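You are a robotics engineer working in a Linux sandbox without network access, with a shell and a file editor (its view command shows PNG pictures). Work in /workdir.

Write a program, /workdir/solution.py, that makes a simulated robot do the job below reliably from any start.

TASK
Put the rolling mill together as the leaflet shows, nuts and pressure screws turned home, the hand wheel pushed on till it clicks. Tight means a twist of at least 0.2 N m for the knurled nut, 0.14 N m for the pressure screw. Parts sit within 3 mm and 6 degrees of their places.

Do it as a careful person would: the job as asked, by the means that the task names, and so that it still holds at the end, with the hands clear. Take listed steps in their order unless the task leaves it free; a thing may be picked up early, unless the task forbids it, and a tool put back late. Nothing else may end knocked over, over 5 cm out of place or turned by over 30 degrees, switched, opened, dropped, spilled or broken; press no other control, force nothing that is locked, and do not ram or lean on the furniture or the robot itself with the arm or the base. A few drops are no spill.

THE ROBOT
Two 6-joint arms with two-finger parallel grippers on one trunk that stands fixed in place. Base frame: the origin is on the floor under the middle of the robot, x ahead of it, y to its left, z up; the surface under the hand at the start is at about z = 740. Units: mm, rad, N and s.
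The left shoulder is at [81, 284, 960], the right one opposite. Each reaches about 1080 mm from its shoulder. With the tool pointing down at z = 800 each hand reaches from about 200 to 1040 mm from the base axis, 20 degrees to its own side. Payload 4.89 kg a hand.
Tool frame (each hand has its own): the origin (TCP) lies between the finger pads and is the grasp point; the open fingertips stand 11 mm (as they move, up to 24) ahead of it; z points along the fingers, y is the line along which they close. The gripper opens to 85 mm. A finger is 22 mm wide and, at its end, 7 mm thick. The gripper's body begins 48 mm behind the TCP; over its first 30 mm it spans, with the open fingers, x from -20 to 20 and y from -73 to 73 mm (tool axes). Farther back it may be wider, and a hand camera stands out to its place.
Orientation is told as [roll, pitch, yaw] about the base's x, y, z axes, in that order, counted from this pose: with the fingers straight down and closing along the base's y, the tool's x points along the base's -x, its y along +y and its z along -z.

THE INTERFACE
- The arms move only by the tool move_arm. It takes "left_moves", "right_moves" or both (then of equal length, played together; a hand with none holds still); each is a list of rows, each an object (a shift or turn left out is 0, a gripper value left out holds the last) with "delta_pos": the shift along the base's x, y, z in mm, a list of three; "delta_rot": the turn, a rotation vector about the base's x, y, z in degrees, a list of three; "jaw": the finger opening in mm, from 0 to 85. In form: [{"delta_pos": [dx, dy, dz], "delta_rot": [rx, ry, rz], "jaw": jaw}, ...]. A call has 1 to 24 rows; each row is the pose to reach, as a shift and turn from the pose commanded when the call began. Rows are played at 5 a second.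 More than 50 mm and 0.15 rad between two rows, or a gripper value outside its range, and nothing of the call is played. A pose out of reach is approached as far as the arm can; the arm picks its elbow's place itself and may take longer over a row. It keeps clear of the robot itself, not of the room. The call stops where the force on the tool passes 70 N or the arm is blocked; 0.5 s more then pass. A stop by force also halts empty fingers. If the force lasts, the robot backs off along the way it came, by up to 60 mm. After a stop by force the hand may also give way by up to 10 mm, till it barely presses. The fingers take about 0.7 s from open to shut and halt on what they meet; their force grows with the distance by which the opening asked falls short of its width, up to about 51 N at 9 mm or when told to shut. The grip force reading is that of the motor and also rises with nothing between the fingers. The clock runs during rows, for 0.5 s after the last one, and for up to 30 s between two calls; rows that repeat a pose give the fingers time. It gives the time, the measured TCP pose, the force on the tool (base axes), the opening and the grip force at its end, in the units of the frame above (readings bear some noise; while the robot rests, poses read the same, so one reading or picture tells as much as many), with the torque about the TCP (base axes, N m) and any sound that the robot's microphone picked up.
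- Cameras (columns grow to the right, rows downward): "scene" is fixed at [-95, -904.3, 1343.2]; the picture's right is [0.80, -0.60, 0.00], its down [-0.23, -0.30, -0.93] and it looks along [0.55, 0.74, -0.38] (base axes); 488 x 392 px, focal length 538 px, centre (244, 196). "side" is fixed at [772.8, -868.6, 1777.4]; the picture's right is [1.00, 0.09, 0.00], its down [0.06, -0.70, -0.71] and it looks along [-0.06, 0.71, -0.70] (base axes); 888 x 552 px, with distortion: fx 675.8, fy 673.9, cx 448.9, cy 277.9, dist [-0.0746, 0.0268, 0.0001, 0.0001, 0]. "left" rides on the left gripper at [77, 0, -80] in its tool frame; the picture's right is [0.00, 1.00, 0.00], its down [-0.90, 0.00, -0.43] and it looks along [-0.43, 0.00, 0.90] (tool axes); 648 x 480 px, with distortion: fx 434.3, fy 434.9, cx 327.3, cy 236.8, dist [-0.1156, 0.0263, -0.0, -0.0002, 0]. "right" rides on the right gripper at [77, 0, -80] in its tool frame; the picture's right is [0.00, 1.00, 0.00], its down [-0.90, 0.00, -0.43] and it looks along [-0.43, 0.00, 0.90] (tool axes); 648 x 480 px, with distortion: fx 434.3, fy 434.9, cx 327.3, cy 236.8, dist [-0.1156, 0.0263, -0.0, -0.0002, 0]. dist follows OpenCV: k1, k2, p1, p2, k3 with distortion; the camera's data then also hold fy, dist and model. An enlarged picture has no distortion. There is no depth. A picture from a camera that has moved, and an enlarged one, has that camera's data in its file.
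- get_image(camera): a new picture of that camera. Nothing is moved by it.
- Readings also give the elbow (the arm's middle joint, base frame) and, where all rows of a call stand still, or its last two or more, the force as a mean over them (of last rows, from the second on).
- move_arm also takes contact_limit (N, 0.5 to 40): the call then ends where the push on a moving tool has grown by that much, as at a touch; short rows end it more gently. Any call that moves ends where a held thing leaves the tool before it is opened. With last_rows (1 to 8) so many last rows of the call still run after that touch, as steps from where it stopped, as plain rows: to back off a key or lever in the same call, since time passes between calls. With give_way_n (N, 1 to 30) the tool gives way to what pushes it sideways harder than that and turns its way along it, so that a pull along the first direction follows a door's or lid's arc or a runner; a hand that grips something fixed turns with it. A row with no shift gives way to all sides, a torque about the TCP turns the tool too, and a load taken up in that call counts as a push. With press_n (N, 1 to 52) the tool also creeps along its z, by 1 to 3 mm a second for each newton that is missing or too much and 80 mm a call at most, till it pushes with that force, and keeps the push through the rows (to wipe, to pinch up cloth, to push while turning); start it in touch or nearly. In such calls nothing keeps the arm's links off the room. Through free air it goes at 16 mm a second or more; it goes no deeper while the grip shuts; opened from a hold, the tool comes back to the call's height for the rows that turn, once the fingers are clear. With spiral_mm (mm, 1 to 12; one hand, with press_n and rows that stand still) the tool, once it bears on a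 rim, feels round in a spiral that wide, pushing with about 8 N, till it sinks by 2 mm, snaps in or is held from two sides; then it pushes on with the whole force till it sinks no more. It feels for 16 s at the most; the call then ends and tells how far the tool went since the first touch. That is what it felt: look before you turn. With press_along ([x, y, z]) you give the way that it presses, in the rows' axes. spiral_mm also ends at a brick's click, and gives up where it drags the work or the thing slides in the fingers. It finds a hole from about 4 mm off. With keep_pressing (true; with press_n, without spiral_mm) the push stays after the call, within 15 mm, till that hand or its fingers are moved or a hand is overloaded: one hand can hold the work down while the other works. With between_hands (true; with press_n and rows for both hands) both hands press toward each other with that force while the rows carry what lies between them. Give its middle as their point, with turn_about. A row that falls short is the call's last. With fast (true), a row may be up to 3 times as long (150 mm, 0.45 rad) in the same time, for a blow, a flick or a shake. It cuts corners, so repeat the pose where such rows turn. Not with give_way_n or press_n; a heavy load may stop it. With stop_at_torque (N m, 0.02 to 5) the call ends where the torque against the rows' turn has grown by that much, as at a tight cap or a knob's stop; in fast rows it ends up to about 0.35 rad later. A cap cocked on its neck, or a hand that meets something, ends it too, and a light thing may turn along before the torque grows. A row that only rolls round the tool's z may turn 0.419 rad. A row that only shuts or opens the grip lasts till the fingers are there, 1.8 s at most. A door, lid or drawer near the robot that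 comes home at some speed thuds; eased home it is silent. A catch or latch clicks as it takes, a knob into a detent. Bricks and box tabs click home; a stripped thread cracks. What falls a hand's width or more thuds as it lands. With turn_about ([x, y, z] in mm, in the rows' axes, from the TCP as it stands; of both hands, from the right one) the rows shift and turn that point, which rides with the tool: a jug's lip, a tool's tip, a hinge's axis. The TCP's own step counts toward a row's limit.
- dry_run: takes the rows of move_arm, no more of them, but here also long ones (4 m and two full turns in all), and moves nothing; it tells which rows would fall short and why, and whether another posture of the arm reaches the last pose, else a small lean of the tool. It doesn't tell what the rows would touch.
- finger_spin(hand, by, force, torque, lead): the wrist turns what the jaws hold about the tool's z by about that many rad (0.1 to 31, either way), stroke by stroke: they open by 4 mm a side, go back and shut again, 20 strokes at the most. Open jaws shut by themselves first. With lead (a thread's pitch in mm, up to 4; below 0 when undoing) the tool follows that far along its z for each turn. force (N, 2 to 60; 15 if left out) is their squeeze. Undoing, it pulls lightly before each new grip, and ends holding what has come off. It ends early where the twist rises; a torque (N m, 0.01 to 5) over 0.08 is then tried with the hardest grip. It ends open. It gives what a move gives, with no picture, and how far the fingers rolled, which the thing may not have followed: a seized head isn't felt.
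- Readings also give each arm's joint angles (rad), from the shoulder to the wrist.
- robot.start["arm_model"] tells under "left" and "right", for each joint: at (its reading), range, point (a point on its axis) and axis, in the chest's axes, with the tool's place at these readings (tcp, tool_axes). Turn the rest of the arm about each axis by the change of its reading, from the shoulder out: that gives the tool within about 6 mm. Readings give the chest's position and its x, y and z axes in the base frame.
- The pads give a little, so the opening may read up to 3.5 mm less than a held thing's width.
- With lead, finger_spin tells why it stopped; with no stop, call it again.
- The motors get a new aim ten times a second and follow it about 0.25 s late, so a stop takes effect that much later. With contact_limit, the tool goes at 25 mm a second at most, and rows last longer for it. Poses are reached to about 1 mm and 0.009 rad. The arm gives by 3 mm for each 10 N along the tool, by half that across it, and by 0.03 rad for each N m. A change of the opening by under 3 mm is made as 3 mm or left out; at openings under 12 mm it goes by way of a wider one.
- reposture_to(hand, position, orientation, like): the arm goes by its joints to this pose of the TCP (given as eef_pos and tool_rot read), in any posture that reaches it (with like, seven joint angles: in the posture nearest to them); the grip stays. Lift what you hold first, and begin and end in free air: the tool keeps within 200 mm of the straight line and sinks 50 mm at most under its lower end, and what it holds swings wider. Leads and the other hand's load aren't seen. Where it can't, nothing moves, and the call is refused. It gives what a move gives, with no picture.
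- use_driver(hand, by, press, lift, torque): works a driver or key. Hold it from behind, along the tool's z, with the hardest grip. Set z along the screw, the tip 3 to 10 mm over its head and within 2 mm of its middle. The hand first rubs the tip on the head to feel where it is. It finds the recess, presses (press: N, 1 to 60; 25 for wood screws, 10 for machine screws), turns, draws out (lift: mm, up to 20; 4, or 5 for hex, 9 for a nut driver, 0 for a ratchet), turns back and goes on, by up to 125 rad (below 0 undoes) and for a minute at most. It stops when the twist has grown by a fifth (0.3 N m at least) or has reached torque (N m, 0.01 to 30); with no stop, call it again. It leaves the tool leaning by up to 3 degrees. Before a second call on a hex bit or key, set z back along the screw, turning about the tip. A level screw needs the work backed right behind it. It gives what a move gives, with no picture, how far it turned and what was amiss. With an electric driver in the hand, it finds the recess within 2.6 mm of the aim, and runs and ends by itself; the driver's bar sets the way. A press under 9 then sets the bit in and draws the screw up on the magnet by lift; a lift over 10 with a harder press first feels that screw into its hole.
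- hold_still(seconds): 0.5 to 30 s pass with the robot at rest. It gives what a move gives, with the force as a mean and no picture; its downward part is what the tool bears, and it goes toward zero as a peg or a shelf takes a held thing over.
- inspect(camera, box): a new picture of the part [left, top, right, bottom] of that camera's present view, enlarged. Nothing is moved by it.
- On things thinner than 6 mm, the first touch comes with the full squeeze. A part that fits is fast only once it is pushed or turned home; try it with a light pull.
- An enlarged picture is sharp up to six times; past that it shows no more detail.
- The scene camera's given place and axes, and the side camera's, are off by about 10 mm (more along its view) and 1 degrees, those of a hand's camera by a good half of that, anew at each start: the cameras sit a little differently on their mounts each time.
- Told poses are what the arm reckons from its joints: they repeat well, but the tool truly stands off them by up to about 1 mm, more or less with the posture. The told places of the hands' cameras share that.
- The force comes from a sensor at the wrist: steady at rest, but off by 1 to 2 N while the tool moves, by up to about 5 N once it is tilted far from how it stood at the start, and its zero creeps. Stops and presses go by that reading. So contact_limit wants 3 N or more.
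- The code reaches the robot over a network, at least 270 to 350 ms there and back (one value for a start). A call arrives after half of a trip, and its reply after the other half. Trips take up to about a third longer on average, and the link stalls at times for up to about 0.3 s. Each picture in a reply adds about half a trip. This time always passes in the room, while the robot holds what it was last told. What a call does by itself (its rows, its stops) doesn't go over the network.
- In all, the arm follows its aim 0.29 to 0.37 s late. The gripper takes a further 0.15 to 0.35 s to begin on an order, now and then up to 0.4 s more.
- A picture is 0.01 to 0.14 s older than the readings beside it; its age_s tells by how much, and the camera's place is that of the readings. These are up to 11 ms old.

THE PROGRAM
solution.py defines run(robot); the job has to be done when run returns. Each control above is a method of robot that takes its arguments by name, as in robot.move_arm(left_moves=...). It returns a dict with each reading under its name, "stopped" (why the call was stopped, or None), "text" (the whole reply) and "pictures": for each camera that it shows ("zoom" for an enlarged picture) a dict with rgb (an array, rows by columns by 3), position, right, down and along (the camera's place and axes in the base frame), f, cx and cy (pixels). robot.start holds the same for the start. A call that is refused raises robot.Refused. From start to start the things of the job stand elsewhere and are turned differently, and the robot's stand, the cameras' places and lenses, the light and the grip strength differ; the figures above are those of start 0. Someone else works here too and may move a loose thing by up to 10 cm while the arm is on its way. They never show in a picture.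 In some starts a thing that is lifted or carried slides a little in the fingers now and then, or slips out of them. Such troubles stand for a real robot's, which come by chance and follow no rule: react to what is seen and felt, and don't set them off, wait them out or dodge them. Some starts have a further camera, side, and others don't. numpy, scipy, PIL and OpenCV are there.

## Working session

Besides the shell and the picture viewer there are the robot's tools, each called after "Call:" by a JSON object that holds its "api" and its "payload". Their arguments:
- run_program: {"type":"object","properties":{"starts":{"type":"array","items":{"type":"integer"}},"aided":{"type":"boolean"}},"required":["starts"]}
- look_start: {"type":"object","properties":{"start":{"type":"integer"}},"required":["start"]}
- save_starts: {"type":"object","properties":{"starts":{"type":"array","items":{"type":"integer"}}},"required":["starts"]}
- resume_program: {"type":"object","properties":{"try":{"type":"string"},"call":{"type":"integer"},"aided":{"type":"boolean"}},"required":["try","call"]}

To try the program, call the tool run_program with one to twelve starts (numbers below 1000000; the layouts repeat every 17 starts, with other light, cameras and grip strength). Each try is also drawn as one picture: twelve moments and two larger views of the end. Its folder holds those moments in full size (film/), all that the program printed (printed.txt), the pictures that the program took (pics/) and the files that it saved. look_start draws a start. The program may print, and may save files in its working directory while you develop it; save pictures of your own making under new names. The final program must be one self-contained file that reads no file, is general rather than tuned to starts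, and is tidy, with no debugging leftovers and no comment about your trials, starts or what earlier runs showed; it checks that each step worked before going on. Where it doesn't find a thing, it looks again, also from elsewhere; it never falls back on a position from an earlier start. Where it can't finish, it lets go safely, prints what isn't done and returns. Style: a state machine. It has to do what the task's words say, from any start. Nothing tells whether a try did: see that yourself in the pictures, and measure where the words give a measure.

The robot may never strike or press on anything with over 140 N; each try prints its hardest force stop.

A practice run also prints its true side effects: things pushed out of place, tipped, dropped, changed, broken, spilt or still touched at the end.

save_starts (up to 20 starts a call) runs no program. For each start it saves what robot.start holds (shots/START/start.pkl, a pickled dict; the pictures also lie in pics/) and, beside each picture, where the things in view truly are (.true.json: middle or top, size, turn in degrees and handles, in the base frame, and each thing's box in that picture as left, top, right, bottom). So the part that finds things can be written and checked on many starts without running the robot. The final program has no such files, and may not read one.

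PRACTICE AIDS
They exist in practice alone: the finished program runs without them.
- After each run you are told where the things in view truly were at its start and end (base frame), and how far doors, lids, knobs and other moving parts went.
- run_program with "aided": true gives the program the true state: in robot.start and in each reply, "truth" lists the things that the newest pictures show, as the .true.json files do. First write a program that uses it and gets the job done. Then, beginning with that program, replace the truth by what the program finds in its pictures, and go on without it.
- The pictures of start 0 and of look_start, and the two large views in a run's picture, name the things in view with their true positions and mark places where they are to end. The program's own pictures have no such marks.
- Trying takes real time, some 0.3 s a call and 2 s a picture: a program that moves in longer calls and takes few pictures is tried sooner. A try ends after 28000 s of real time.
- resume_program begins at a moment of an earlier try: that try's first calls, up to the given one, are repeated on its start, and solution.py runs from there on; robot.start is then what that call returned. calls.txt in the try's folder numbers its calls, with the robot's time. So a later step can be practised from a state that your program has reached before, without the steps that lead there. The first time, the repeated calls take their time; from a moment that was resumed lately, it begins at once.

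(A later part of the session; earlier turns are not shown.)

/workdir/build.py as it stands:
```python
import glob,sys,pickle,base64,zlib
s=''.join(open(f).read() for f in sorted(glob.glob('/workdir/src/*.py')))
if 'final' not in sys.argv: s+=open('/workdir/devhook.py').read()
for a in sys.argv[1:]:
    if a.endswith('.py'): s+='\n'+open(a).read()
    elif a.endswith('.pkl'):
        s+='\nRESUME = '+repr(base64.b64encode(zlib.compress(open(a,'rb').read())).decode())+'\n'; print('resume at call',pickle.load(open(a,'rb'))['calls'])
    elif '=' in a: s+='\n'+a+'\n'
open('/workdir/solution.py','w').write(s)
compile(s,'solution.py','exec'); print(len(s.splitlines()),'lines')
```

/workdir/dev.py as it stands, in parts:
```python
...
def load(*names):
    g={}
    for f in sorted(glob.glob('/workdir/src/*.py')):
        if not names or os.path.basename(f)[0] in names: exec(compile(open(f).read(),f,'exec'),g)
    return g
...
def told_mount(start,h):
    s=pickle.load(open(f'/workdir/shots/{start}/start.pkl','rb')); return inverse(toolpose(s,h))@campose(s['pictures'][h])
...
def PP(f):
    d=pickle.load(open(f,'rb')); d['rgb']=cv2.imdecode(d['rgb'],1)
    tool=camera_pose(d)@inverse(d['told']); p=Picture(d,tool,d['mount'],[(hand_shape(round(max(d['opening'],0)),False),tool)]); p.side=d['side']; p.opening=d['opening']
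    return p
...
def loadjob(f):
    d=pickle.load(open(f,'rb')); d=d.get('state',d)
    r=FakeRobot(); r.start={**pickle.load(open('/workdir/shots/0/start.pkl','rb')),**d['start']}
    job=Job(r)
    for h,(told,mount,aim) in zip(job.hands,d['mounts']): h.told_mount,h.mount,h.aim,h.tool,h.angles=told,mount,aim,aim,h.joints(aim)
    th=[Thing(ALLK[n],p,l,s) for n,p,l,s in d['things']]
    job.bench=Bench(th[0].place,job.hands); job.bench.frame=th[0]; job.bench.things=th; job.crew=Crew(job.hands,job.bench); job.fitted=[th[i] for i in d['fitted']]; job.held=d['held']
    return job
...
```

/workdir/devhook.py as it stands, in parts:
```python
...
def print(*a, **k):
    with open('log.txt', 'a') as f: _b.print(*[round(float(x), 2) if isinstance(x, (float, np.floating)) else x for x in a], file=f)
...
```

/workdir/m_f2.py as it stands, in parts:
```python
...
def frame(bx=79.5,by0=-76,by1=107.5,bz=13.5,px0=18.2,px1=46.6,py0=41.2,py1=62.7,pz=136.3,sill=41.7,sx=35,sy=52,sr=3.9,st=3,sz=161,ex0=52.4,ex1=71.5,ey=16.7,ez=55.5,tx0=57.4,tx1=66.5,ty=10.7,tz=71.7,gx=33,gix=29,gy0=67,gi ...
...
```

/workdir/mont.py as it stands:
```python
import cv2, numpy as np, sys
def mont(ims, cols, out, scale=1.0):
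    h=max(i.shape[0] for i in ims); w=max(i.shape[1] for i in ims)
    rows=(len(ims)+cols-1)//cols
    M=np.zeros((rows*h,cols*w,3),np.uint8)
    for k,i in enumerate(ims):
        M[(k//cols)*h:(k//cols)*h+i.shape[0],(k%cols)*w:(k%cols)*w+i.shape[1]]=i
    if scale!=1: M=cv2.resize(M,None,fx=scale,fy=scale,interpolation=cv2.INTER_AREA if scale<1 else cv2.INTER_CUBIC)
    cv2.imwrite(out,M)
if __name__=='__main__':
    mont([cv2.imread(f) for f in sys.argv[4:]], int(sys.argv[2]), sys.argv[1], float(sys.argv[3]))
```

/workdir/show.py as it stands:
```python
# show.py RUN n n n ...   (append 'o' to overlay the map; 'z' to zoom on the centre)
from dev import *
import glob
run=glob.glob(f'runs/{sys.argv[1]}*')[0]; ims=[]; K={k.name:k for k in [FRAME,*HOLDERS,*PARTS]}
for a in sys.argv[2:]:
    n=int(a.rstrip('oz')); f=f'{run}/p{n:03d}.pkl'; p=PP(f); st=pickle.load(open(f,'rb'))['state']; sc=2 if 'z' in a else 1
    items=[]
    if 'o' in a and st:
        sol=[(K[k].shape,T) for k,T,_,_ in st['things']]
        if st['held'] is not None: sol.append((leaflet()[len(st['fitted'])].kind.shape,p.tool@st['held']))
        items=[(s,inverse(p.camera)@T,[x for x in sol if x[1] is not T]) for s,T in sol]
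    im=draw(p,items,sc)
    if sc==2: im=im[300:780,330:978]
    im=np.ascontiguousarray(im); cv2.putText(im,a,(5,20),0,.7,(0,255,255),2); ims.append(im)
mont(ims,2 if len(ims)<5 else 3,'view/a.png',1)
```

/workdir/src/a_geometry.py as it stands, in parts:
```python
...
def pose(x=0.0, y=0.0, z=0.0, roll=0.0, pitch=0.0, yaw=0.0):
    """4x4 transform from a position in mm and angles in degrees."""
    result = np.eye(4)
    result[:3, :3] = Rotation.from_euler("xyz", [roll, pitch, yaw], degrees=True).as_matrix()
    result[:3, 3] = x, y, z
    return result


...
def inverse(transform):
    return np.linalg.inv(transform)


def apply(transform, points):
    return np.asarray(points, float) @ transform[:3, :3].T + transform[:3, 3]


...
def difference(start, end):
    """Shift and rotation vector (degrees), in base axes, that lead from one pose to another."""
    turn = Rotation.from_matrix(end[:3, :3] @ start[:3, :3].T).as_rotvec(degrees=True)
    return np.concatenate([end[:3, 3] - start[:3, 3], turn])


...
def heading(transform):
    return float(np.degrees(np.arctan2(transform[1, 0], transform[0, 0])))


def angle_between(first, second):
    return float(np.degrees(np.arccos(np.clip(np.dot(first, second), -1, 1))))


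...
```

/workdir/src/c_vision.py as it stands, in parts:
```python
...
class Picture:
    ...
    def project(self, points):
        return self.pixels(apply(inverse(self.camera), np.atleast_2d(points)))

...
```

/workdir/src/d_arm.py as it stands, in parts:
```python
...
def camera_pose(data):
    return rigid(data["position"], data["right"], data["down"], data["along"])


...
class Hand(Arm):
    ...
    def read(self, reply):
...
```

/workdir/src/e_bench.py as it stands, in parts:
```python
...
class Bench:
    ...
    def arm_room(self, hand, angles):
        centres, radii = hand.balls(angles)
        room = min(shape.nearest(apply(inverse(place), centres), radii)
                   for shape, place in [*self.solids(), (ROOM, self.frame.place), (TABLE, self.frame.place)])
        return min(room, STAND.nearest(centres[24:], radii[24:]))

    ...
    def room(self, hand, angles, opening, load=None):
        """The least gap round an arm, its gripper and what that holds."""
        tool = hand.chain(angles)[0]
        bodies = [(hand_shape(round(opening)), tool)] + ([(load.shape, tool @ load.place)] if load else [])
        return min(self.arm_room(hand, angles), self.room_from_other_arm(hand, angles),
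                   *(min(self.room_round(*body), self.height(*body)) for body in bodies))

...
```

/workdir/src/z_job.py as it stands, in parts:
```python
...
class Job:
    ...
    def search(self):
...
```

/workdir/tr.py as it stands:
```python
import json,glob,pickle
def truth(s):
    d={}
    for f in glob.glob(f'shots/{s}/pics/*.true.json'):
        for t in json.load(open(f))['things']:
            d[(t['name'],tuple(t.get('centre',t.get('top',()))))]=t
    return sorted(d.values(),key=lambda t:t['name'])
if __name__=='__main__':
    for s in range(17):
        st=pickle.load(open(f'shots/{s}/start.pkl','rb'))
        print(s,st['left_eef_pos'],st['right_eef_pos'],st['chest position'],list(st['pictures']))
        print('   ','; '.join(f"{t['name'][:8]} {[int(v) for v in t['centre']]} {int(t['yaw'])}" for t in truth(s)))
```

```bash
cd /workdir && python3 - <<'EOF'
s=open('src/e_bench.py').read()
s=s.replace('''        """The least gap round an arm, its gripper and what that holds."""''','''        """The least gap round a gripper and what it holds; round the arm's links a third of it will do."""''')
s=s.replace("return min(self.arm_room(hand, angles), self.room_from_other_arm","return min(3 * self.arm_room(hand, angles), self.room_from_other_arm")
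open('src/e_bench.py','w').write(s)
EOF
python3 - <<'EOF'
import pickle
print(pickle.load(open('/workdir/shots/0/start.pkl','rb'))['arm_model']['left']['range'])
EOF
ls runs/014_start5/state08*; python3 build.py runs/014_start5/state08_184.pkl
```

```text
[[-2.96706, 2.96706], [-1.65806, 1.95477], [0.0, 0.0], [0.03491, 2.86234], [-1.15192, 4.76475], [-2.96706, 2.96706], [-3.05433, 3.05433]]
runs/014_start5/state08_184.pkl
resume at call 184
1824 lines
```

Call:
{"api": "resume_program", "payload": {"try": "014_start5", "call": 184}}

```text
start 5: the program ran to its end; ended at 1739 s after 234 calls; force stops 0; side effects: mill guard is still touched; picture: runs/015_start5/film.png
truly, at the start (base frame, mm): saddle bearing middle [302.0, 191.0, 750.0], turned -82.0 degrees; saddle bearing middle [340.0, 340.0, 750.0], turned -88.0 degrees; double bearing middle [367.0, 29.0, 760.0], turned 125.0 degrees; double bearing middle [650.0, 76.0, 760.0], turned 12.0 degrees; arch bearing middle [631.0, 184.0, 756.0], turned -124.0 degrees; arch bearing middle [403.0, 234.0, 756.0], turned -99.0 degrees; long roller middle [507.0, -239.0, 768.0], turned 0.0 degrees; short roller middle [593.0, -224.0, 768.0], turned -180.0 degrees; bridge plate middle [698.0, 370.0, 746.0], turned 141.0 degrees; bridge plate middle [477.0, 432.0, 746.0], turned 82.0 degrees; feed table middle [396.0, -76.0, 756.0], turned -169.0 degrees; feed table middle [420.0, -161.0, 756.0], turned -55.0 degrees; gear guard middle [460.0, 310.0, 799.0], turned 13.0 degrees; knurled nut middle [344.0, 86.0, 747.0], turned 175.0 degrees; knurled nut middle [288.0, 18.0, 747.0], turned 15.0 degrees; knurled nut middle [485.0, 208.0, 747.0], turned -36.0 degrees
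truly, at the end (base frame, mm): saddle bearing middle [500.0, -2.0, 792.0], turned -90.0 degrees; saddle bearing middle [500.0, 102.0, 792.0], turned -90.0 degrees; double bearing middle [500.0, -2.0, 822.0], turned 90.0 degrees; double bearing middle [500.0, 102.0, 822.0], turned 90.0 degrees; arch bearing middle [500.0, -2.0, 859.0], turned -90.0 degrees; arch bearing middle [500.0, 102.0, 859.0], turned -90.0 degrees; long roller middle [500.0, 46.0, 802.0], turned 0.0 degrees; short roller middle [501.0, 61.0, 843.0], turned 180.0 degrees; bridge plate middle [500.0, -2.0, 883.0], turned 90.0 degrees; bridge plate middle [500.0, 102.0, 883.0], turned 91.0 degrees; feed table middle [438.0, 50.0, 812.0], turned -90.0 degrees; feed table middle [562.0, 50.0, 812.0], turned -90.0 degrees; gear guard middle [502.0, 136.0, 823.0], turned -90.0 degrees; knurled nut middle [465.0, 102.0, 896.0], turned -170.0 degrees; knurled nut middle [535.0, -2.0, 896.0], turned 42.0 degrees; knurled nut middle [535.0, 102.0, 896.0], turned -17.0 degrees
```

```bash
cd /workdir; L=runs/015_start5/log.txt; grep -E "^(short|verify|Trouble|plan|calib|lack)|STOP|REFUS|== insert|TEXT" $L | cut -c1-420 | head -60
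```

```text
plan left [477.54 432.19 744.43] tilt 0.06 w 24 goal None
== insert step 8 bridge plate cpu 1
short -0.05
verify 0.78 [ 0.7  -0.15 -0.56 -0.05 -0.42 -0.1 ]
plan left [699.15 370.4  744.63] tilt 0.03 w 24 goal None
== insert step 9 bridge plate cpu 2
short -0.19
verify 0.81 [ 0.75  0.28 -0.57 -0.11 -0.64  0.13]
plan left [486.49 208.69 746.27] tilt 0.06 w 24.8 goal None
== insert step 10 knurled nut cpu 3
  #233 t=441 move_a l5 {'contact_limit': np.float64(7.0)} -> [536.9 102.2 923. ] F[ 0.3 -0.1  2.1] w25.1 STOP stopped in row 5 (left hand): the force on the tool changed by as much
short 8.76
     TEXT fingers rolled: 18.675 | strokes: 7 torque [0.09, 0.04, 0.0]
short 2.73 None clock: 509.0
     TEXT fingers rolled: 15.708 | strokes: 6 torque [0.07, 0.06, -0.01]
short -0.68 None clock: 576.4
  #239 t=613 finger l0 {'by': np.int64(31), 'force': np.int64(20), 'torque': np.float64(0.3), 'lead': np.float64(1.25)} -> [535.9 101.8 913.2] F[ 0.4 -0.5 -0.3] w38.0 STOP the twist at the wrist rose to the torque asked for
     TEXT fingers rolled: 3.473 | strokes: 4 | stopped: the twist at the wrist rose to the torque asked for torque [0.09, 0.07, 0.0]
short -1.05 the twist at the wrist rose to the torque asked for clock: 612.9
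verify 0.75 [-0.28  0.36  1.86 -0.19 -0.42  0.  ]
plan left [289.31  18.81 746.11] tilt 0.01 w 24.8 goal None
== insert step 11 knurled nut cpu 4
  #257 t=639 move_a l5 {'contact_limit': np.float64(7.0)} -> [537.   -1.6 922.8] F[ 0.4 -0.6  0.5] w26.1 STOP stopped in row 5 (left hand): the force on the tool changed by as much
short 9.06
     TEXT fingers rolled: 18.85 | strokes: 7 torque [0.05, 0.09, 0.02]
short 3.57 None clock: 709.4
     TEXT fingers rolled: 15.708 | strokes: 6 torque [0.08, 0.0, 0.01]
short 0.08 None clock: 777.2
  #263 t=814 finger l0 {'by': np.int64(31), 'force': np.int64(20), 'torque': np.float64(0.3), 'lead': np.float64(1.25)} -> [535.7  -2.2 913.4] F[ 0.2 -0.7 -0.5] w37.6 STOP the twist at the wrist rose to the torque asked for
     TEXT fingers rolled: 3.473 | strokes: 4 | stopped: the twist at the wrist rose to the torque asked for torque [0.13, 0.03, -0.01]
short -0.34 the twist at the wrist rose to the torque asked for clock: 814.5
verify 0.75 [-0.4   0.27  1.86  0.13 -0.43 -0.  ]
plan left [345.87  87.28 746.16] tilt 0.02 w 24.8 goal None
== insert step 12 knurled nut cpu 5
  #281 t=840 move_a l5 {'contact_limit': np.float64(7.0)} -> [466.9 102.2 923.3] F[-0.2 -0.2  0.8] w25.7 STOP stopped in row 5 (left hand): the force on the tool changed by as much
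short 9.85
     TEXT fingers rolled: 18.675 | strokes: 7 torque [0.06, 0.04, 0.0]
short 4.35 None clock: 909.7
     TEXT fingers rolled: 15.708 | strokes: 6 torque [0.16, 0.0, 0.0]
short 0.55 None clock: 975.7
  #287 t=1012 finger l0 {'by': np.int64(31), 'force': np.int64(20), 'torque': np.float64(0.3), 'lead': np.float64(1.25)} -> [465.7 101.8 913.7] F[ 0.8 -0.6 -0.1] w37.6 STOP the twist at the wrist rose to the torque asked for
     TEXT fingers rolled: 3.648 | strokes: 4 | stopped: the twist at the wrist rose to the torque asked for torque [0.09, 0.11, 0.0]
short 0.26 the twist at the wrist rose to the torque asked for clock: 1012.5
verify 0.67 [-0.15  0.15  1.47  0.06 -0.35  0.02]
plan left [ 312.5  -186.05  746.08] tilt 0.02 w 24.8 goal None
== insert step 13 knurled nut cpu 6
  #307 t=1041 move_a l5 {'contact_limit': np.float64(7.0)} -> [466.5  -1.9 923.5] F[ 0.4 -0.3  0.4] w25.7 STOP stopped in row 4 (left hand): the force on the tool changed by as much
short 9.52
     TEXT fingers rolled: 18.85 | strokes: 7 torque [0.04, 0.11, 0.0]
short 7.14 None clock: 1110.0
     TEXT fingers rolled: 15.708 | strokes: 6 torque [0.1, 0.04, -0.02]
short 4.43 None clock: 1177.3
  #313 t=1214 finger l0 {'by': np.int64(31), 'force': np.int64(20), 'torque': np.float64(0.3), 'lead': np.float64(1.25)} -> [466.1  -2.1 917.6] F[ 0.1 -0.4 -0.2] w38.0 STOP the twist at the wrist rose to the torque asked for
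     TEXT fingers rolled: 3.473 | strokes: 4 | stopped: the twist at the wrist rose to the torque asked for torque [0.05, 0.0, -0.02]
short 3.64 the twist at the wrist rose to the torque asked for clock: 1214.0
verify 0.69 [-0.12  0.23  1.74 -0.13 -0.36 -0.  ]
plan left [607.42 253.87 764.23] tilt 0.01 w 34 goal None
== insert step 14 pressure screw cpu 7
  #331 t=1241 move_a l5 {'contact_limit': np.float64(7.0)} -> [500.9 101.5 943.1] F[ 0.1 -0.7  1.1] w34.6 STOP stopped in row 5 (left hand): the force on the tool changed by as much
short 7.81
```

```bash
cd /workdir && L=runs/015_start5/log.txt; sed -n '/insert step 14/,$p' $L | grep -E "^(short|verify|Trouble|plan|calib|lack)|STOP|REFUS|== insert|TEXT" | cut -c1-260 | head -60; sed -n '/choose step 18/,$p' $L | cut -c1-200;  sed -n '/grasp step 13/,/verify step 13/p' $L | cut -c1-130
```

```text
== insert step 14 pressure screw cpu 7
  #331 t=1241 move_a l5 {'contact_limit': np.float64(7.0)} -> [500.9 101.5 943.1] F[ 0.1 -0.7  1.1] w34.6 STOP stopped in row 5 (left hand): the force on the tool changed by as much
short 7.81
     TEXT fingers rolled: 18.151 | strokes: 7 torque [0.08, 0.01, 0.0]
short 4.82 None clock: 1314.1
     TEXT fingers rolled: 15.708 | strokes: 6 torque [0.11, 0.0, -0.01]
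short 2.62 None clock: 1384.5
  #337 t=1422 finger l0 {'by': np.int64(31), 'force': np.int64(20), 'torque': np.float64(0.21), 'lead': np.float64(1.5)} -> [500.3 101.6 937.6] F[ 0.4 -0.3  0.1] w52.1 STOP the twist at the wrist rose to the torque asked for
     TEXT fingers rolled: 3.56 | strokes: 4 | stopped: the twist at the wrist rose to the torque asked for torque [0.03, 0.06, 0.01]
short 2.32 the twist at the wrist rose to the torque asked for clock: 1422.4
verify 0.49 [-0.07  0.68 -0.91  0.58 -0.38  0.87]
plan left [606.36 326.56 764.2 ] tilt 0.02 w 34 goal None
== insert step 15 pressure screw cpu 8
  #357 t=1454 move_a l5 {'contact_limit': np.float64(7.0)} -> [502.   -3.1 943.6] F[-0.3  0.   0.7] w34.6 STOP stopped in row 5 (left hand): the force on the tool changed by as much
short 7.46
     TEXT fingers rolled: 18.326 | strokes: 7 torque [0.11, 0.04, -0.02]
short 3.81 None clock: 1525.4
     TEXT fingers rolled: 15.708 | strokes: 6 torque [0.07, 0.09, -0.01]
short 0.17 None clock: 1593.9
  #363 t=1632 finger l0 {'by': np.int64(31), 'force': np.int64(20), 'torque': np.float64(0.21), 'lead': np.float64(1.5)} -> [500.1  -2.  936.4] F[-0.1 -0.4 -0.2] w51.5 STOP the twist at the wrist rose to the torque asked for
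     TEXT fingers rolled: 3.56 | strokes: 4 | stopped: the twist at the wrist rose to the torque asked for torque [0.08, 0.0, -0.01]
short 0.26 the twist at the wrist rose to the torque asked for clock: 1631.9
verify 0.59 [ 0.17  0.6  -0.8   0.55 -0.86  1.48]
plan left [ 422.14 -160.55  754.99] tilt 0.11 w 56 goal None
== insert step 16 feed table cpu 10
short 0.7
verify 0.83 [ 0.03  0.46 -0.14 -0.19  0.12 -0.17]
plan left [398.64 -74.76 754.73] tilt 0.05 w 56 goal None
== insert step 17 feed table cpu 12
  #400 t=1703 move_a l5 {'contact_limit': np.float64(7.0)} -> [423.6  50.6 832.8] F[-0.1 -0.6 -2.2] w56.1 STOP stopped in row 5 (left hand): the force on the tool changed by as much
short 1.54
verify 0.76 [-0.38  0.41  1.44  0.07 -0.53 -0.39]
plan left [462.28 310.17 797.32] tilt 0.13 w 55.6 goal None
== insert step 18 gear guard cpu 12
  #417 t=1738 move_a l4 {'contact_limit': np.float64(7.0)} -> [502.  138.1 876.2] F[-0.6 -0.7  0.9] w56.1 STOP stopped in row 4 (left hand): the force on the tool changed by as much
short 10.07
Trouble: the gear guard stuck
== choose step 18 gear guard cpu 12
plan left [462.28 310.17 797.32] tilt 0.13 w 55.6 goal None
== approach step 18 gear guard cpu 12
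  #406 t=1713 move_a l9 [70.0] -> [459.6 309.7 912. ] F[ 0.2 -0.5 -0.4] w70.3 
  [p088 left]
seen 0.91 [-1.52 -0.16 -0.19  0.02 -0.11  0.28]
== grasp step 18 gear guard cpu 12
  #408 t=1715 move_a l2  -> [458.2 309.2 887. ] F[ 0.1 -0.4  0.1] w70.3 
  #409 t=1717 move_a l4 {'contact_limit': np.float64(5.0)} -> [458.6 309.5 852.2] F[ 0.  -0.4  0.2] w70.3 
  #410 t=1720 move_a l1 [0.0] -> [458.5 309.6 852.3] F[-0.1 -0.1  0.2] w56.1 
  #411 t=1721 move_a l3  -> [457.7 309.1 892.1] F[ 0.4 -0.8 -1.4] w56.1 
  [p089 left]
hold 0.9 [-0.49 -0.08 -0.78  0.02 -0.19 -0.06]
== carry step 18 gear guard cpu 12
  #413 t=1727 move_a l21  -> [ 501.1  137.8 1050.8] F[ 0.  -0.4 -1.1] w56.1 
== align step 18 gear guard cpu 12
  [p090 left]
hold 0.92 [ 0.48 -0.32  0.06  0.22  0.51  0.21]
frame 0.6 [ 0.35 -0.49  0.32  0.01 -0.01 -0.08]
error [ 0.86 -0.63  0.55 -0.43 -0.24 -0.2 ]
  #415 t=1736 move_a l17 {'contact_limit': np.float64(5.0)} -> [501.6 138.3 881.5] F[ 0.3 -0.5 -0.9] w56.1 
  [p091 left]
hold 0.94 [ 0.29  0.09 -0.62 -0.1  -0.15 -0.03]
frame 0.6 [ 0.26  0.08  0.72  0.02 -0.01  0.01]
error [-0.14  0.5  -0.37  0.41 -0.03  0.37]
== insert step 18 gear guard cpu 12
  #417 t=1738 move_a l4 {'contact_limit': np.float64(7.0)} -> [502.  138.1 876.2] F[-0.6 -0.7  0.9] w56.1 STOP stopped in row 4 (left hand): the force on the tool changed by as much
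short 10.07
  [p092 left]
Trouble: the gear guard stuck
== recover step 18 gear guard cpu 12
== grasp step 13 knurled nut cpu 6
  #296 t=1025 move_a l1  -> [ 311.2 -186.5  802. ] F[ 0.8 -0.5  0. ] w38.9 
  #297 t=1027 move_a l4 {'contact_limit': np.float64(5.0)} -> [ 311.7 -186.   767.2] F[ 0.5 -0.4  0. ] w38.9 
  #298 t=1029 move_a l1 [0.0] -> [ 311.7 -185.9  767.3] F[ 0.6 -0.5  0.2] w26.1 
  #299 t=1030 move_a l3  -> [ 312.3 -186.3  806.8] F[ 0.2 -0.5 -0.6] w26.1 
  [p044 left]
hold 0.8 [ 0.31 -0.04 -1.55 -0.03 -0.84 -0.03]
== carry step 13 knurled nut cpu 6
  #301 t=1035 move_a l14  -> [466.1  -1.8 936.9] F[ 0.6 -0.1 -0.8] w26.1 
== align step 13 knurled nut cpu 6
  [p045 left]
hold 0.79 [-0.28  0.04  0.26  0.06 -1.76 -0.02]
frame 0.64 [-0.37  0.3  -0.13 -0.03  0.01 -0.01]
error [0.08 0.28 0.07 0.04 1.52 0.17]
  #303 t=1037 move_a l1  -> [466.9  -1.8 936.7] F[ 0.5 -0.4 -0.2] w26.1 
  [p046 left]
hold 0.8 [-0.11  0.01  0.09  0.06 -0.19  0.01]
frame 0.61 [-0.25  0.42 -0.04 -0.03  0.   -0.01]
error [-0.    0.41  0.42  0.09  0.1   0.17]
  #305 t=1039 move_a l1 {'contact_limit': np.float64(5.0)} -> [466.9  -1.6 932.2] F[ 0.5 -0.4 -0.4] w26.1 
  [p047 left]
hold 0.77 [ 0.03  0.01 -0.06  0.08 -0.06  0.03]
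frame 0.61 [-0.43  0.07 -0.14 -0.06 -0.01  0.01]
error [-0.18 -0.1  -0.22  0.17  0.16  0.22]
== insert step 13 knurled nut cpu 6
  #307 t=1041 move_a l5 {'contact_limit': np.float64(7.0)} -> [466.5  -1.9 923.5] F[ 0.4 -0.3  0.4] w25.7 STOP stopped in row 4 (l
short 9.52
== screw_home step 13 knurled nut cpu 6
  [p048 left]
  #309 t=1110 finger l0 {'by': np.int64(31), 'force': np.int64(20), 'torque': np.float64(0.3), 'lead': np.float64(1.25)} -> [466.1
     TEXT fingers rolled: 18.85 | strokes: 7 torque [0.04, 0.11, 0.0]
short 7.14 None clock: 1110.0
left_eef_pos: [466.1, -2.3, 921.1]
left_tool_rot: [-0.024, -0.051, -3.128]
left_ft_force: [0.7, -0.2, 0.1]
left_mean force: [0.74, -0.22, -0.01]
left_wrist_torque: [0.04, 0.11, 0.0]
left_grip_width: 39.3
left_gripper_force: 0.0
left_joint angles: [0.571, 0.34, 0.0, 1.744, 2.028, 1.562, -2.557]
left_elbow: [175.0, 338.0, 1361.0]
right_eef_pos: [330.1, -399.8, 1150.3]
right_tool_rot: [0.003, 0.0, -0.002]
right_ft_force: [1.1, 0.2, 0.6]
right_mean force: [0.8, 0.28, 0.57]
right_wrist_torque: [-0.04, 0.12, 0.02]
right_grip_width: 85.1
right_gripper_force: 0.1
right_joint angles: [-0.447, -0.621, 0.0, 1.969, 1.347, 1.567, -0.445]
right_elbow: [-160.0, -306.9, 1306.0]
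chest position: [0.1, 0.1, 960.0]
chest axes: [[1.0, 0.0, 0.0], [0.0, 1.0, 0.0], [0.0, 0.0, 1.0]]
fingers rolled: 18.85
strokes: 7
  [p049 left]
  #311 t=1177 finger l0 {'by': np.int64(31), 'force': np.int64(20), 'torque': np.float64(0.3), 'lead': np.float64(1.25)} -> [466.6
     TEXT fingers rolled: 15.708 | strokes: 6 torque [0.1, 0.04, -0.02]
short 4.43 None clock: 1177.3
left_eef_pos: [466.6, -2.2, 918.4]
left_tool_rot: [-0.021, -0.045, -3.122]
left_ft_force: [0.4, -0.7, -0.3]
left_mean force: [0.42, -0.83, -0.21]
left_wrist_torque: [0.1, 0.04, -0.02]
left_grip_width: 38.0
left_gripper_force: 0.1
left_joint angles: [0.571, 0.342, 0.0, 1.752, 2.044, 1.562, -2.553]
left_elbow: [176.0, 336.9, 1360.0]
right_eef_pos: [330.1, -399.8, 1150.3]
right_tool_rot: [0.003, 0.0, -0.002]
right_ft_force: [0.9, 0.2, 0.6]
right_mean force: [0.81, 0.19, 0.58]
right_wrist_torque: [-0.02, 0.1, 0.03]
right_grip_width: 85.1
right_gripper_force: 0.1
right_joint angles: [-0.447, -0.621, 0.0, 1.969, 1.347, 1.567, -0.445]
right_elbow: [-160.0, -306.9, 1306.0]
chest position: [0.1, 0.1, 960.0]
chest axes: [[1.0, 0.0, 0.0], [0.0, 1.0, 0.0], [0.0, 0.0, 1.0]]
fingers rolled: 15.708
strokes: 6
  [p050 left]
  #313 t=1214 finger l0 {'by': np.int64(31), 'force': np.int64(20), 'torque': np.float64(0.3), 'lead': np.float64(1.25)} -> [466.1
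     TEXT fingers rolled: 3.473 | strokes: 4 | stopped: the twist at the wrist rose to the torque asked for torque [0.05, 0.0, -0.
short 3.64 the twist at the wrist rose to the torque asked for clock: 1214.0
left_eef_pos: [466.1, -2.1, 917.6]
left_tool_rot: [-0.003, 0.059, -0.497]
left_ft_force: [0.1, -0.4, -0.2]
left_mean force: [0.25, -0.45, -0.34]
left_wrist_torque: [0.05, 0.0, -0.02]
left_grip_width: 38.0
left_gripper_force: 0.0
left_joint angles: [0.571, 0.346, 0.0, 1.744, 2.03, 1.562, 0.073]
left_elbow: [177.0, 336.0, 1360.0]
right_eef_pos: [330.1, -399.8, 1150.3]
right_tool_rot: [0.003, 0.0, -0.002]
right_ft_force: [0.7, 0.1, 0.5]
right_mean force: [0.78, 0.3, 0.6]
right_wrist_torque: [-0.03, 0.09, 0.02]
right_grip_width: 85.1
right_gripper_force: 0.2
right_joint angles: [-0.447, -0.621, 0.0, 1.969, 1.347, 1.567, -0.445]
right_elbow: [-160.0, -306.9, 1306.0]
chest position: [0.1, 0.1, 960.0]
chest axes: [[1.0, 0.0, 0.0], [0.0, 1.0, 0.0], [0.0, 0.0, 1.0]]
fingers rolled: 3.473
strokes: 4
stopped: the twist at the wrist rose to the torque asked for
  [p051 left]
== release step 13 knurled nut cpu 6
  #315 t=1216 move_a l1 [32.8] -> [466.1  -2.1 917.5] F[ 0.3 -0.4 -0.4] w33.3 
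  [p052 left]
  #317 t=1218 move_a l1  -> [466.   -2.2 940.6] F[ 0.2 -0.4 -0.1] w33.3 
== verify step 13 knurled nut cpu 7
```

```bash
cd /workdir && sed -i 's/sol.append((leaflet/sol.append((leaflet/' show.py && python3 show.py 015 90 91o 92 87o
```

```text
(no output)
```

View /workdir/view/a.png

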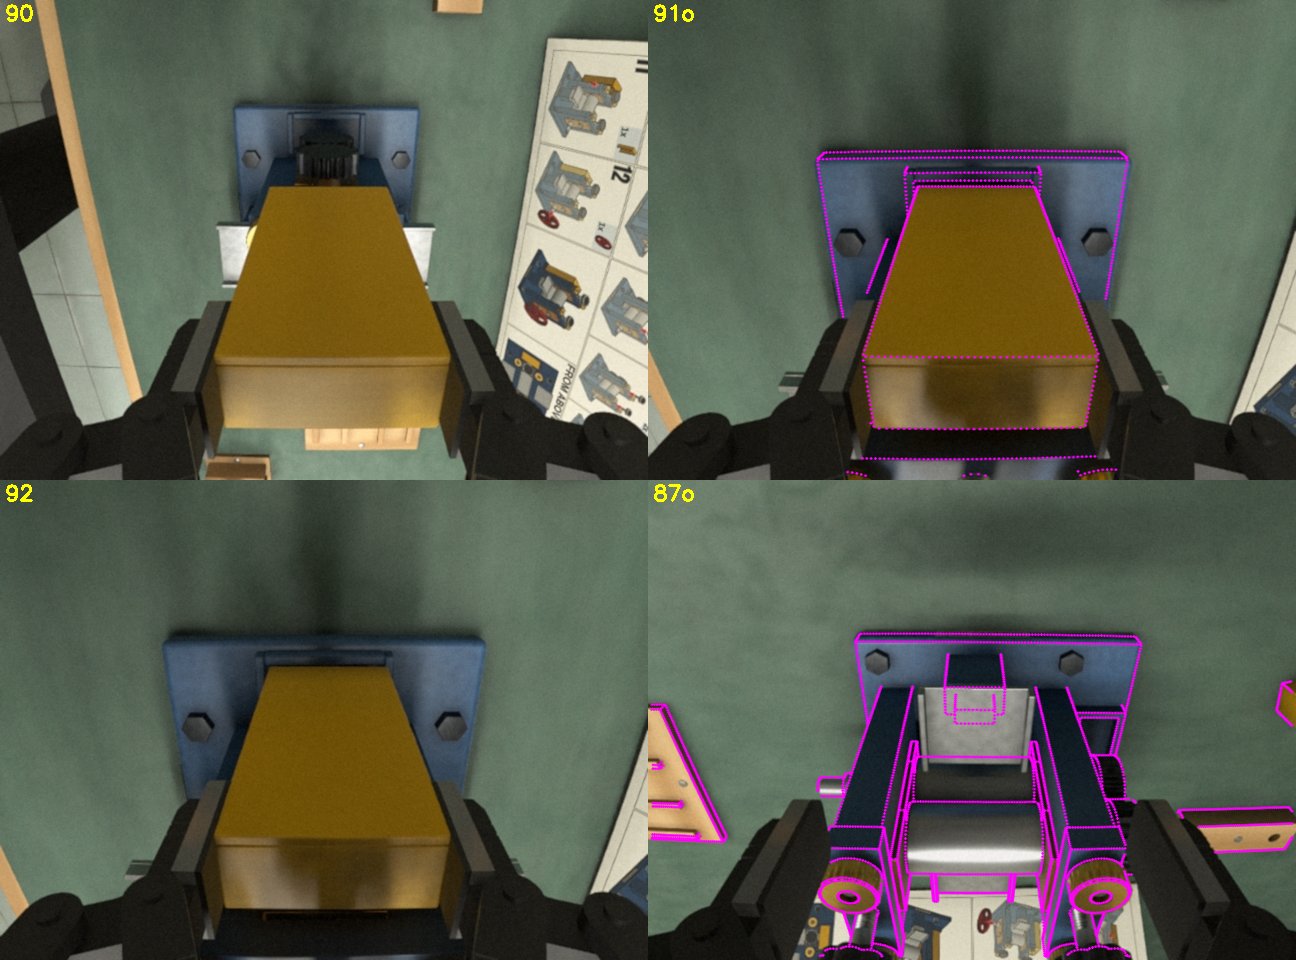

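```bash
cd /workdir && cat > t8.py <<'EOF'
from dev import *
for n in (90,91,92):
    f=f'runs/015_start5/p{n:03d}.pkl'; job=loadjob(f); p=PP(f); h=job.hands[0]
    print(p.tool[:3,3], difference(h.aim,p.tool), 'foot', (inverse(job.bench.frame.place)@p.tool@job.held)[:3,3], job.bench.frame.place[:3,3])
    print(inverse(job.bench.frame.place)@p.tool@job.held); print(h.mount)
    print(p.project(apply(p.tool@job.held,[(-27.8,12.4,0),(27.8,12.4,0)])),p.project(apply(job.bench.frame.place,[(-33,103.3,23.5),(33,103.3,23.5)])))
EOF
python3 t8.py
```

```text
[ 502.05  138.89 1050.92] [ 0.91  0.94 -0.01 -0.11 -0.13  0.06] foot [  1.15  86.44 198.95] [501.03  50.08 738.62]
[[  1.    -0.    -0.     1.15]
 [  0.     1.     0.    86.44]
 [  0.    -0.     1.   198.95]
 [  0.     0.     0.     1.  ]]
[[  0.    -0.9   -0.44  78.9 ]
 [  1.     0.     0.    -1.66]
 [ -0.    -0.43   0.9  -83.09]
 [  0.     0.     0.     1.  ]]
[[270.19 186.82]
 [386.72 186.92]] [[286.14 112.74]
 [364.46 113.01]]
[502.56 139.26 881.2 ] [ 1.04  1.17 -0.17 -0.22 -0.08 -0.19] foot [ 1.61 85.98 29.21] [501.03  50.08 738.62]
[[ 1.    0.01 -0.    1.61]
 [-0.01  1.    0.   85.98]
 [ 0.   -0.    1.   29.21]
 [ 0.    0.    0.    1.  ]]
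[[  0.    -0.9   -0.44  78.9 ]
 [  1.     0.     0.    -1.66]
 [ -0.    -0.43   0.9  -83.09]
 [  0.     0.     0.     1.  ]]
[[269.51 185.78]
 [386.18 186.13]] [[256.08 172.63]
 [392.45 172.23]]
[502.83 139.19 875.98] [ 0.83  1.09 -0.22 -0.07 -0.2  -0.05] foot [ 2.02 86.23 24.6 ] [501.03  50.08 738.62]
[[ 1.    0.01 -0.    2.02]
 [-0.01  1.    0.01 86.23]
 [ 0.   -0.01  1.   24.6 ]
 [ 0.    0.    0.    1.  ]]
[[  0.    -0.9   -0.44  78.9 ]
 [  1.     0.     0.    -1.66]
 [ -0.    -0.43   0.9  -83.09]
 [  0.     0.     0.     1.  ]]
[[269.51 185.61]
 [386.55 185.97]] [[253.84 175.99]
 [393.36 175.58]]
```

```bash
cd /workdir && cat > t8.py <<'EOF'
from dev import *
import re
for run in ('014_start5','014_start17'):
  last={}; rows=[]
  for l in open(f'runs/{run}/log.txt'):
    m=re.search(r'move_a ([lr])\d+ .*-> \[([^\]]*)\]',l)
    if m: last[m[1]]=np.array(m[2].split(),float)
    m=re.match(r'  \[p(\d+) ([lr])',l)
    if m and m[2] in last:
        d=pickle.load(open(f'runs/{run}/p{m[1]}.pkl','rb')); T=camera_pose(d)@inverse(d['told'])
        rows.append((m[2],round(heading(T@pose(pitch=180))),round(angle_between(T[:3,2],-Z)),T[:3,3].round(),T[:3,3]-last[m[2]],(T[:3,3]-last[m[2]])@T[:3,:3]))
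        told=d['told']
  print(run,told[:3,3])
  for r in sorted(rows,key=lambda r:r[:2])[::4]: print(*r)
EOF
python3 t8.py; cat runs/015_start5/pics/*_left.json | head -c 700
```

```text
014_start5 [ 76.    0.1 -79.9]
l -91 1 [502.  56. 944.] [ 0.78  0.92 -0.37] [0.92 0.77 0.38]
l -90 0 [ 509. -228.  821.] [ 1.05  1.24 -0.16] [1.24 1.05 0.15]
l -90 0 [502.  57. 815.] [0.99 1.14 0.16] [ 1.14  0.99 -0.16]
l -90 2 [503.  57. 857.] [ 1.14  1.18 -0.09] [1.18 1.14 0.15]
l -75 7 [500.  53. 930.] [ 0.54  1.01 -0.45] [0.77 0.78 0.56]
l -34 0 [633. 184. 844.] [-0.27  0.34 -0.29] [0.42 0.13 0.29]
l -8 0 [477. 433. 825.] [-0.37  0.11 -0.06] [0.38 0.05 0.06]
l 0 1 [309. 470. 975.] [-0.11  0.   -0.34] [0.11 0.   0.34]
l 0 0 [501. 102. 939.] [-0.2   0.45 -0.56] [0.19 0.45 0.56]
l 0 1 [501.  -1. 909.] [-0.05  0.05 -0.02] [0.05 0.05 0.02]
l 0 1 [500. 102. 847.] [-0.2   0.2  -0.06] [0.2  0.2  0.06]
l 0 0 [501. 102. 955.] [-0.39  0.22  0.15] [ 0.39  0.22 -0.15]
l 0 1 [501. 102. 888.] [-0.13  0.29 -0.07] [0.13 0.29 0.08]
l 0 0 [501.  -1. 886.] [ 0.    0.18 -0.37] [-0.01  0.18  0.37]
l 8 0 [303. 192. 807.] [-0.27  0.2   0.09] [ 0.24  0.24 -0.1 ]
l 45 0 [320. -42. 975.] [ 0.17 -0.47 -0.08] [ 0.21 -0.45  0.08]
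r -65 2 [ 485.  132. 1011.] [0.69 0.69 0.13] [ 0.33  0.92 -0.14]
r 0 0 [ 308. -300.  976.] [0.19 0.07 0.28] [-0.2   0.07 -0.28]
014_start17 [ 77.76   0.1  -79.74]
l -180 31 [685.  -1. 926.] [-1.7   0.18 -0.61] [-1.77 -0.18 -0.34]
l -78 0 [896. 326. 826.] [-0.65 -0.97  0.03] [-0.82 -0.84 -0.03]
l -26 0 [515. 297. 809.] [-0.06 -0.26 -0.16] [-0.06 -0.25  0.16]
l -3 0 [838. 159. 824.] [ 0.22 -0.1   0.03] [-0.23 -0.08 -0.03]
l 0 1 [499. 251. 976.] [-0.23 -0.29 -0.24] [ 0.23 -0.29  0.24]
l 0 0 [700. 103. 911.] [ 0.13 -0.08  0.43] [-0.13 -0.08 -0.43]
l 0 0 [700.  -1. 942.] [ 1.09  0.79 -0.42] [-1.09  0.78  0.43]
l 0 0 [700.  -2. 823.] [ 0.   -0.03  0.01] [-0.   -0.03 -0.01]
l 0 1 [700.  -2. 959.] [0.38 0.28 0.01] [-0.38  0.28 -0.01]
l 0 0 [699. 102. 958.] [0.09 0.29 0.2 ] [-0.09  0.29 -0.2 ]
l 0 30 [744. 203. 836.] [ 0.13 -0.35 -0.55] [-0.39 -0.35  0.41]
l 15 9 [481. 444. 964.] [ 0.05 -0.21 -0.16] [ 0.03 -0.22  0.16]
l 30 9 [741. 420. 965.] [-0.22  0.55 -0.01] [-0.08  0.58  0.02]
l 180 30 [687.  -1. 956.] [-1.94  0.39 -1.15] [-2.26 -0.39  0.02]
r -65 3 [ 668.  124. 1012.] [-0.88  0.03  0.36] [ 0.38 -0.79 -0.37]
r 0 1 [ 509. -300.  978.] [-0.06  0.13 -0.06] [0.06 0.13 0.06]
r 90 0 [ 707. -230.  842.] [-0.74  1.08 -0.02] [-1.08  0.74  0.02]
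r 90 1 [698.  56. 841.] [-0.49  0.7  -0.1 ] [-0.7   0.49  0.11]
r 90 1 [699.  57. 946.] [-0.41  1.4  -0.21] [-1.4   0.41  0.22]
{"position": [458.8, -162.3, 1015.9], "right": [-0.9665, 0.2565, 0.0002], "down": [0.1791, 0.6741, 0.7167], "along": [0.1837, 0.6927, -0.6975], "f": 434.3, "cx": 327.3, "cy": 236.8, "fy": 434.9, "dist": [-0.1156, 0.0263, -0.0, -0.0002, 0], "model": "radial", "age_s": 0.062}{"position": [402.2, 443.7, 904.5], "right": [0.1452, 0.9894, -0.0018], "down": [0.8928, -0.1303, 0.4311], "along": [0.4263, -0.0642, -0.9023], "f": 434.3, "cx": 327.3, "cy": 236.8, "fy": 434.9, "dist": [-0.1156, 0.0263, -0.0, -0.0002, 0], "model": "radial", "age_s": 0.082}{"position": [401.5, 443.5, 885.2], "right": [0.1449, 0.9894, -0.0022], "down": [0.8931, -0.1298, 0.4308], "along": [0.426, -0.0644, -0.9024], "f": 434.
```

```bash
cd /workdir && cat > t8.py <<'EOF'
from dev import *
for s in sorted(map(int,os.listdir('shots'))):
    st=pickle.load(open(f'shots/{s}/start.pkl','rb'))
    print(s,*[(m[:3,3].round(1),Rotation.from_matrix(m[:3,:3]).as_euler('xyz',degrees=True).round(2)) for h in ('left','right') for m in [told_mount(s,h)]],st['pictures']['left']['f'],st['left_tool_rot'])
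EOF
python3 t8.py | sed 's/array//g'
```

```text
0 (([ 78. ,   0.1, -80. ]), ([-25.52,   0.1 ,  90.05])) (([ 77.5,   0.4, -78.9]), ([-25.48,   0.07,  90.01])) 434.3 [0.0, 0.0, 0.0]
1 (([ 75.9,   0.7, -79.8]), ([-25.49,   0.01,  90.  ])) (([ 75.8,   0.3, -78.8]), ([-25.52,  -0.03,  90.  ])) 434.3 [0.0, -0.002, 0.0]
2 (([ 76.5,  -0.8, -79.8]), ([-25.38,  -0.11,  90.06])) (([ 76.7,  -0.7, -79.4]), ([-25.47,  -0.13,  90.07])) 434.3 [-0.001, -0.002, 0.0]
3 (([ 77.7,  -0.4, -79.7]), ([-25.46,   0.03,  90.04])) (([ 77.8,  -0.5, -78.8]), ([-25.51,   0.03,  90.04])) 434.3 [0.0, 0.0, 0.0]
4 (([ 77.8,  -0.7, -79.6]), ([-25.57,  -0.01,  90.12])) (([ 78. ,  -0.2, -79.3]), ([-25.53,   0.01,  90.1 ])) 434.3 [0.0, 0.0, 0.0]
5 (([ 76. ,   0.1, -79.9]), ([-25.56,  -0.11,  90.05])) (([ 76.1,  -0.2, -79.1]), ([-25.53,  -0.05,  90.05])) 434.3 [0.0, 0.0, 0.0]
6 (([ 77.3,  -0.7, -79.8]), ([-25.48,   0.09,  89.94])) (([ 77.5,  -0.4, -79.1]), ([-25.47,   0.03,  89.96])) 434.3 [0.0, 0.0, 0.0]
7 (([ 75.9,   0. , -79.5]), ([-25.57,   0.01,  90.09])) (([ 75.8,  -0.1, -79. ]), ([-25.59,   0.03,  90.13])) 434.3 [0.0, -0.002, -0.002]
8 (([ 75.9,  -0.2, -80. ]), ([-25.5 ,   0.06,  90.1 ])) (([ 76.4,  -0.7, -79. ]), ([-25.51,   0.01,  90.14])) 434.3 [0.0, -0.002, 0.0]
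9 (([ 76.1,  -0. , -80. ]), ([-25.47,  -0.07,  90.04])) (([ 75.9,  -0.6, -79.1]), ([-25.45,   0.02,  90.01])) 434.3 [0.002, -0.002, 0.0]
10 (([ 77. ,   0.6, -80. ]), ([-25.43,   0.02,  89.89])) (([ 77.1,   0.8, -79.3]), ([-25.44,  -0.03,  89.97])) 434.3 [0.0, 0.0, 0.0]
11 (([ 76.2,  -0.4, -79.8]), ([-25.49,   0.02,  90.07])) (([ 76.5,  -0.4, -79.2]), ([-25.44,   0.03,  90.05])) 434.3 [0.0, 0.0, 0.0]
12 (([ 77.8,  -0.6, -79.7]), ([-25.51,   0.14,  89.92])) (([ 77.8,  -0.2, -79.3]), ([-25.46,   0.03,  89.86])) 434.3 [-0.002, 0.0, 0.0]
13 (([ 77.3,   0.2, -79.7]), ([-25.49,   0.04,  89.94])) (([ 77. ,   0.7, -79.1]), ([-25.42,   0.06,  89.93])) 434.3 [0.0, 0.0, -0.002]
14 (([ 77.2,   0.9, -79.7]), ([-25.41,  -0.08,  89.95])) (([ 75.4,   0.8, -76.1]), ([-25.45,  -0.09,  89.95])) 434.3 [0.0, 0.0, -0.002]
15 (([ 76.1,   0.4, -79.9]), ([-25.48,   0.07,  89.95])) (([ 76.,   0., -79.]), ([-25.43,   0.09,  89.88])) 434.3 [0.002, 0.0, 0.002]
16 (([ 77.9,   0.4, -79.8]), ([-25.5 ,   0.02,  90.02])) (([ 77.9,   0.9, -78.5]), ([-25.54,   0.  ,  89.99])) 434.3 [0.0, 0.0, 0.0]
```

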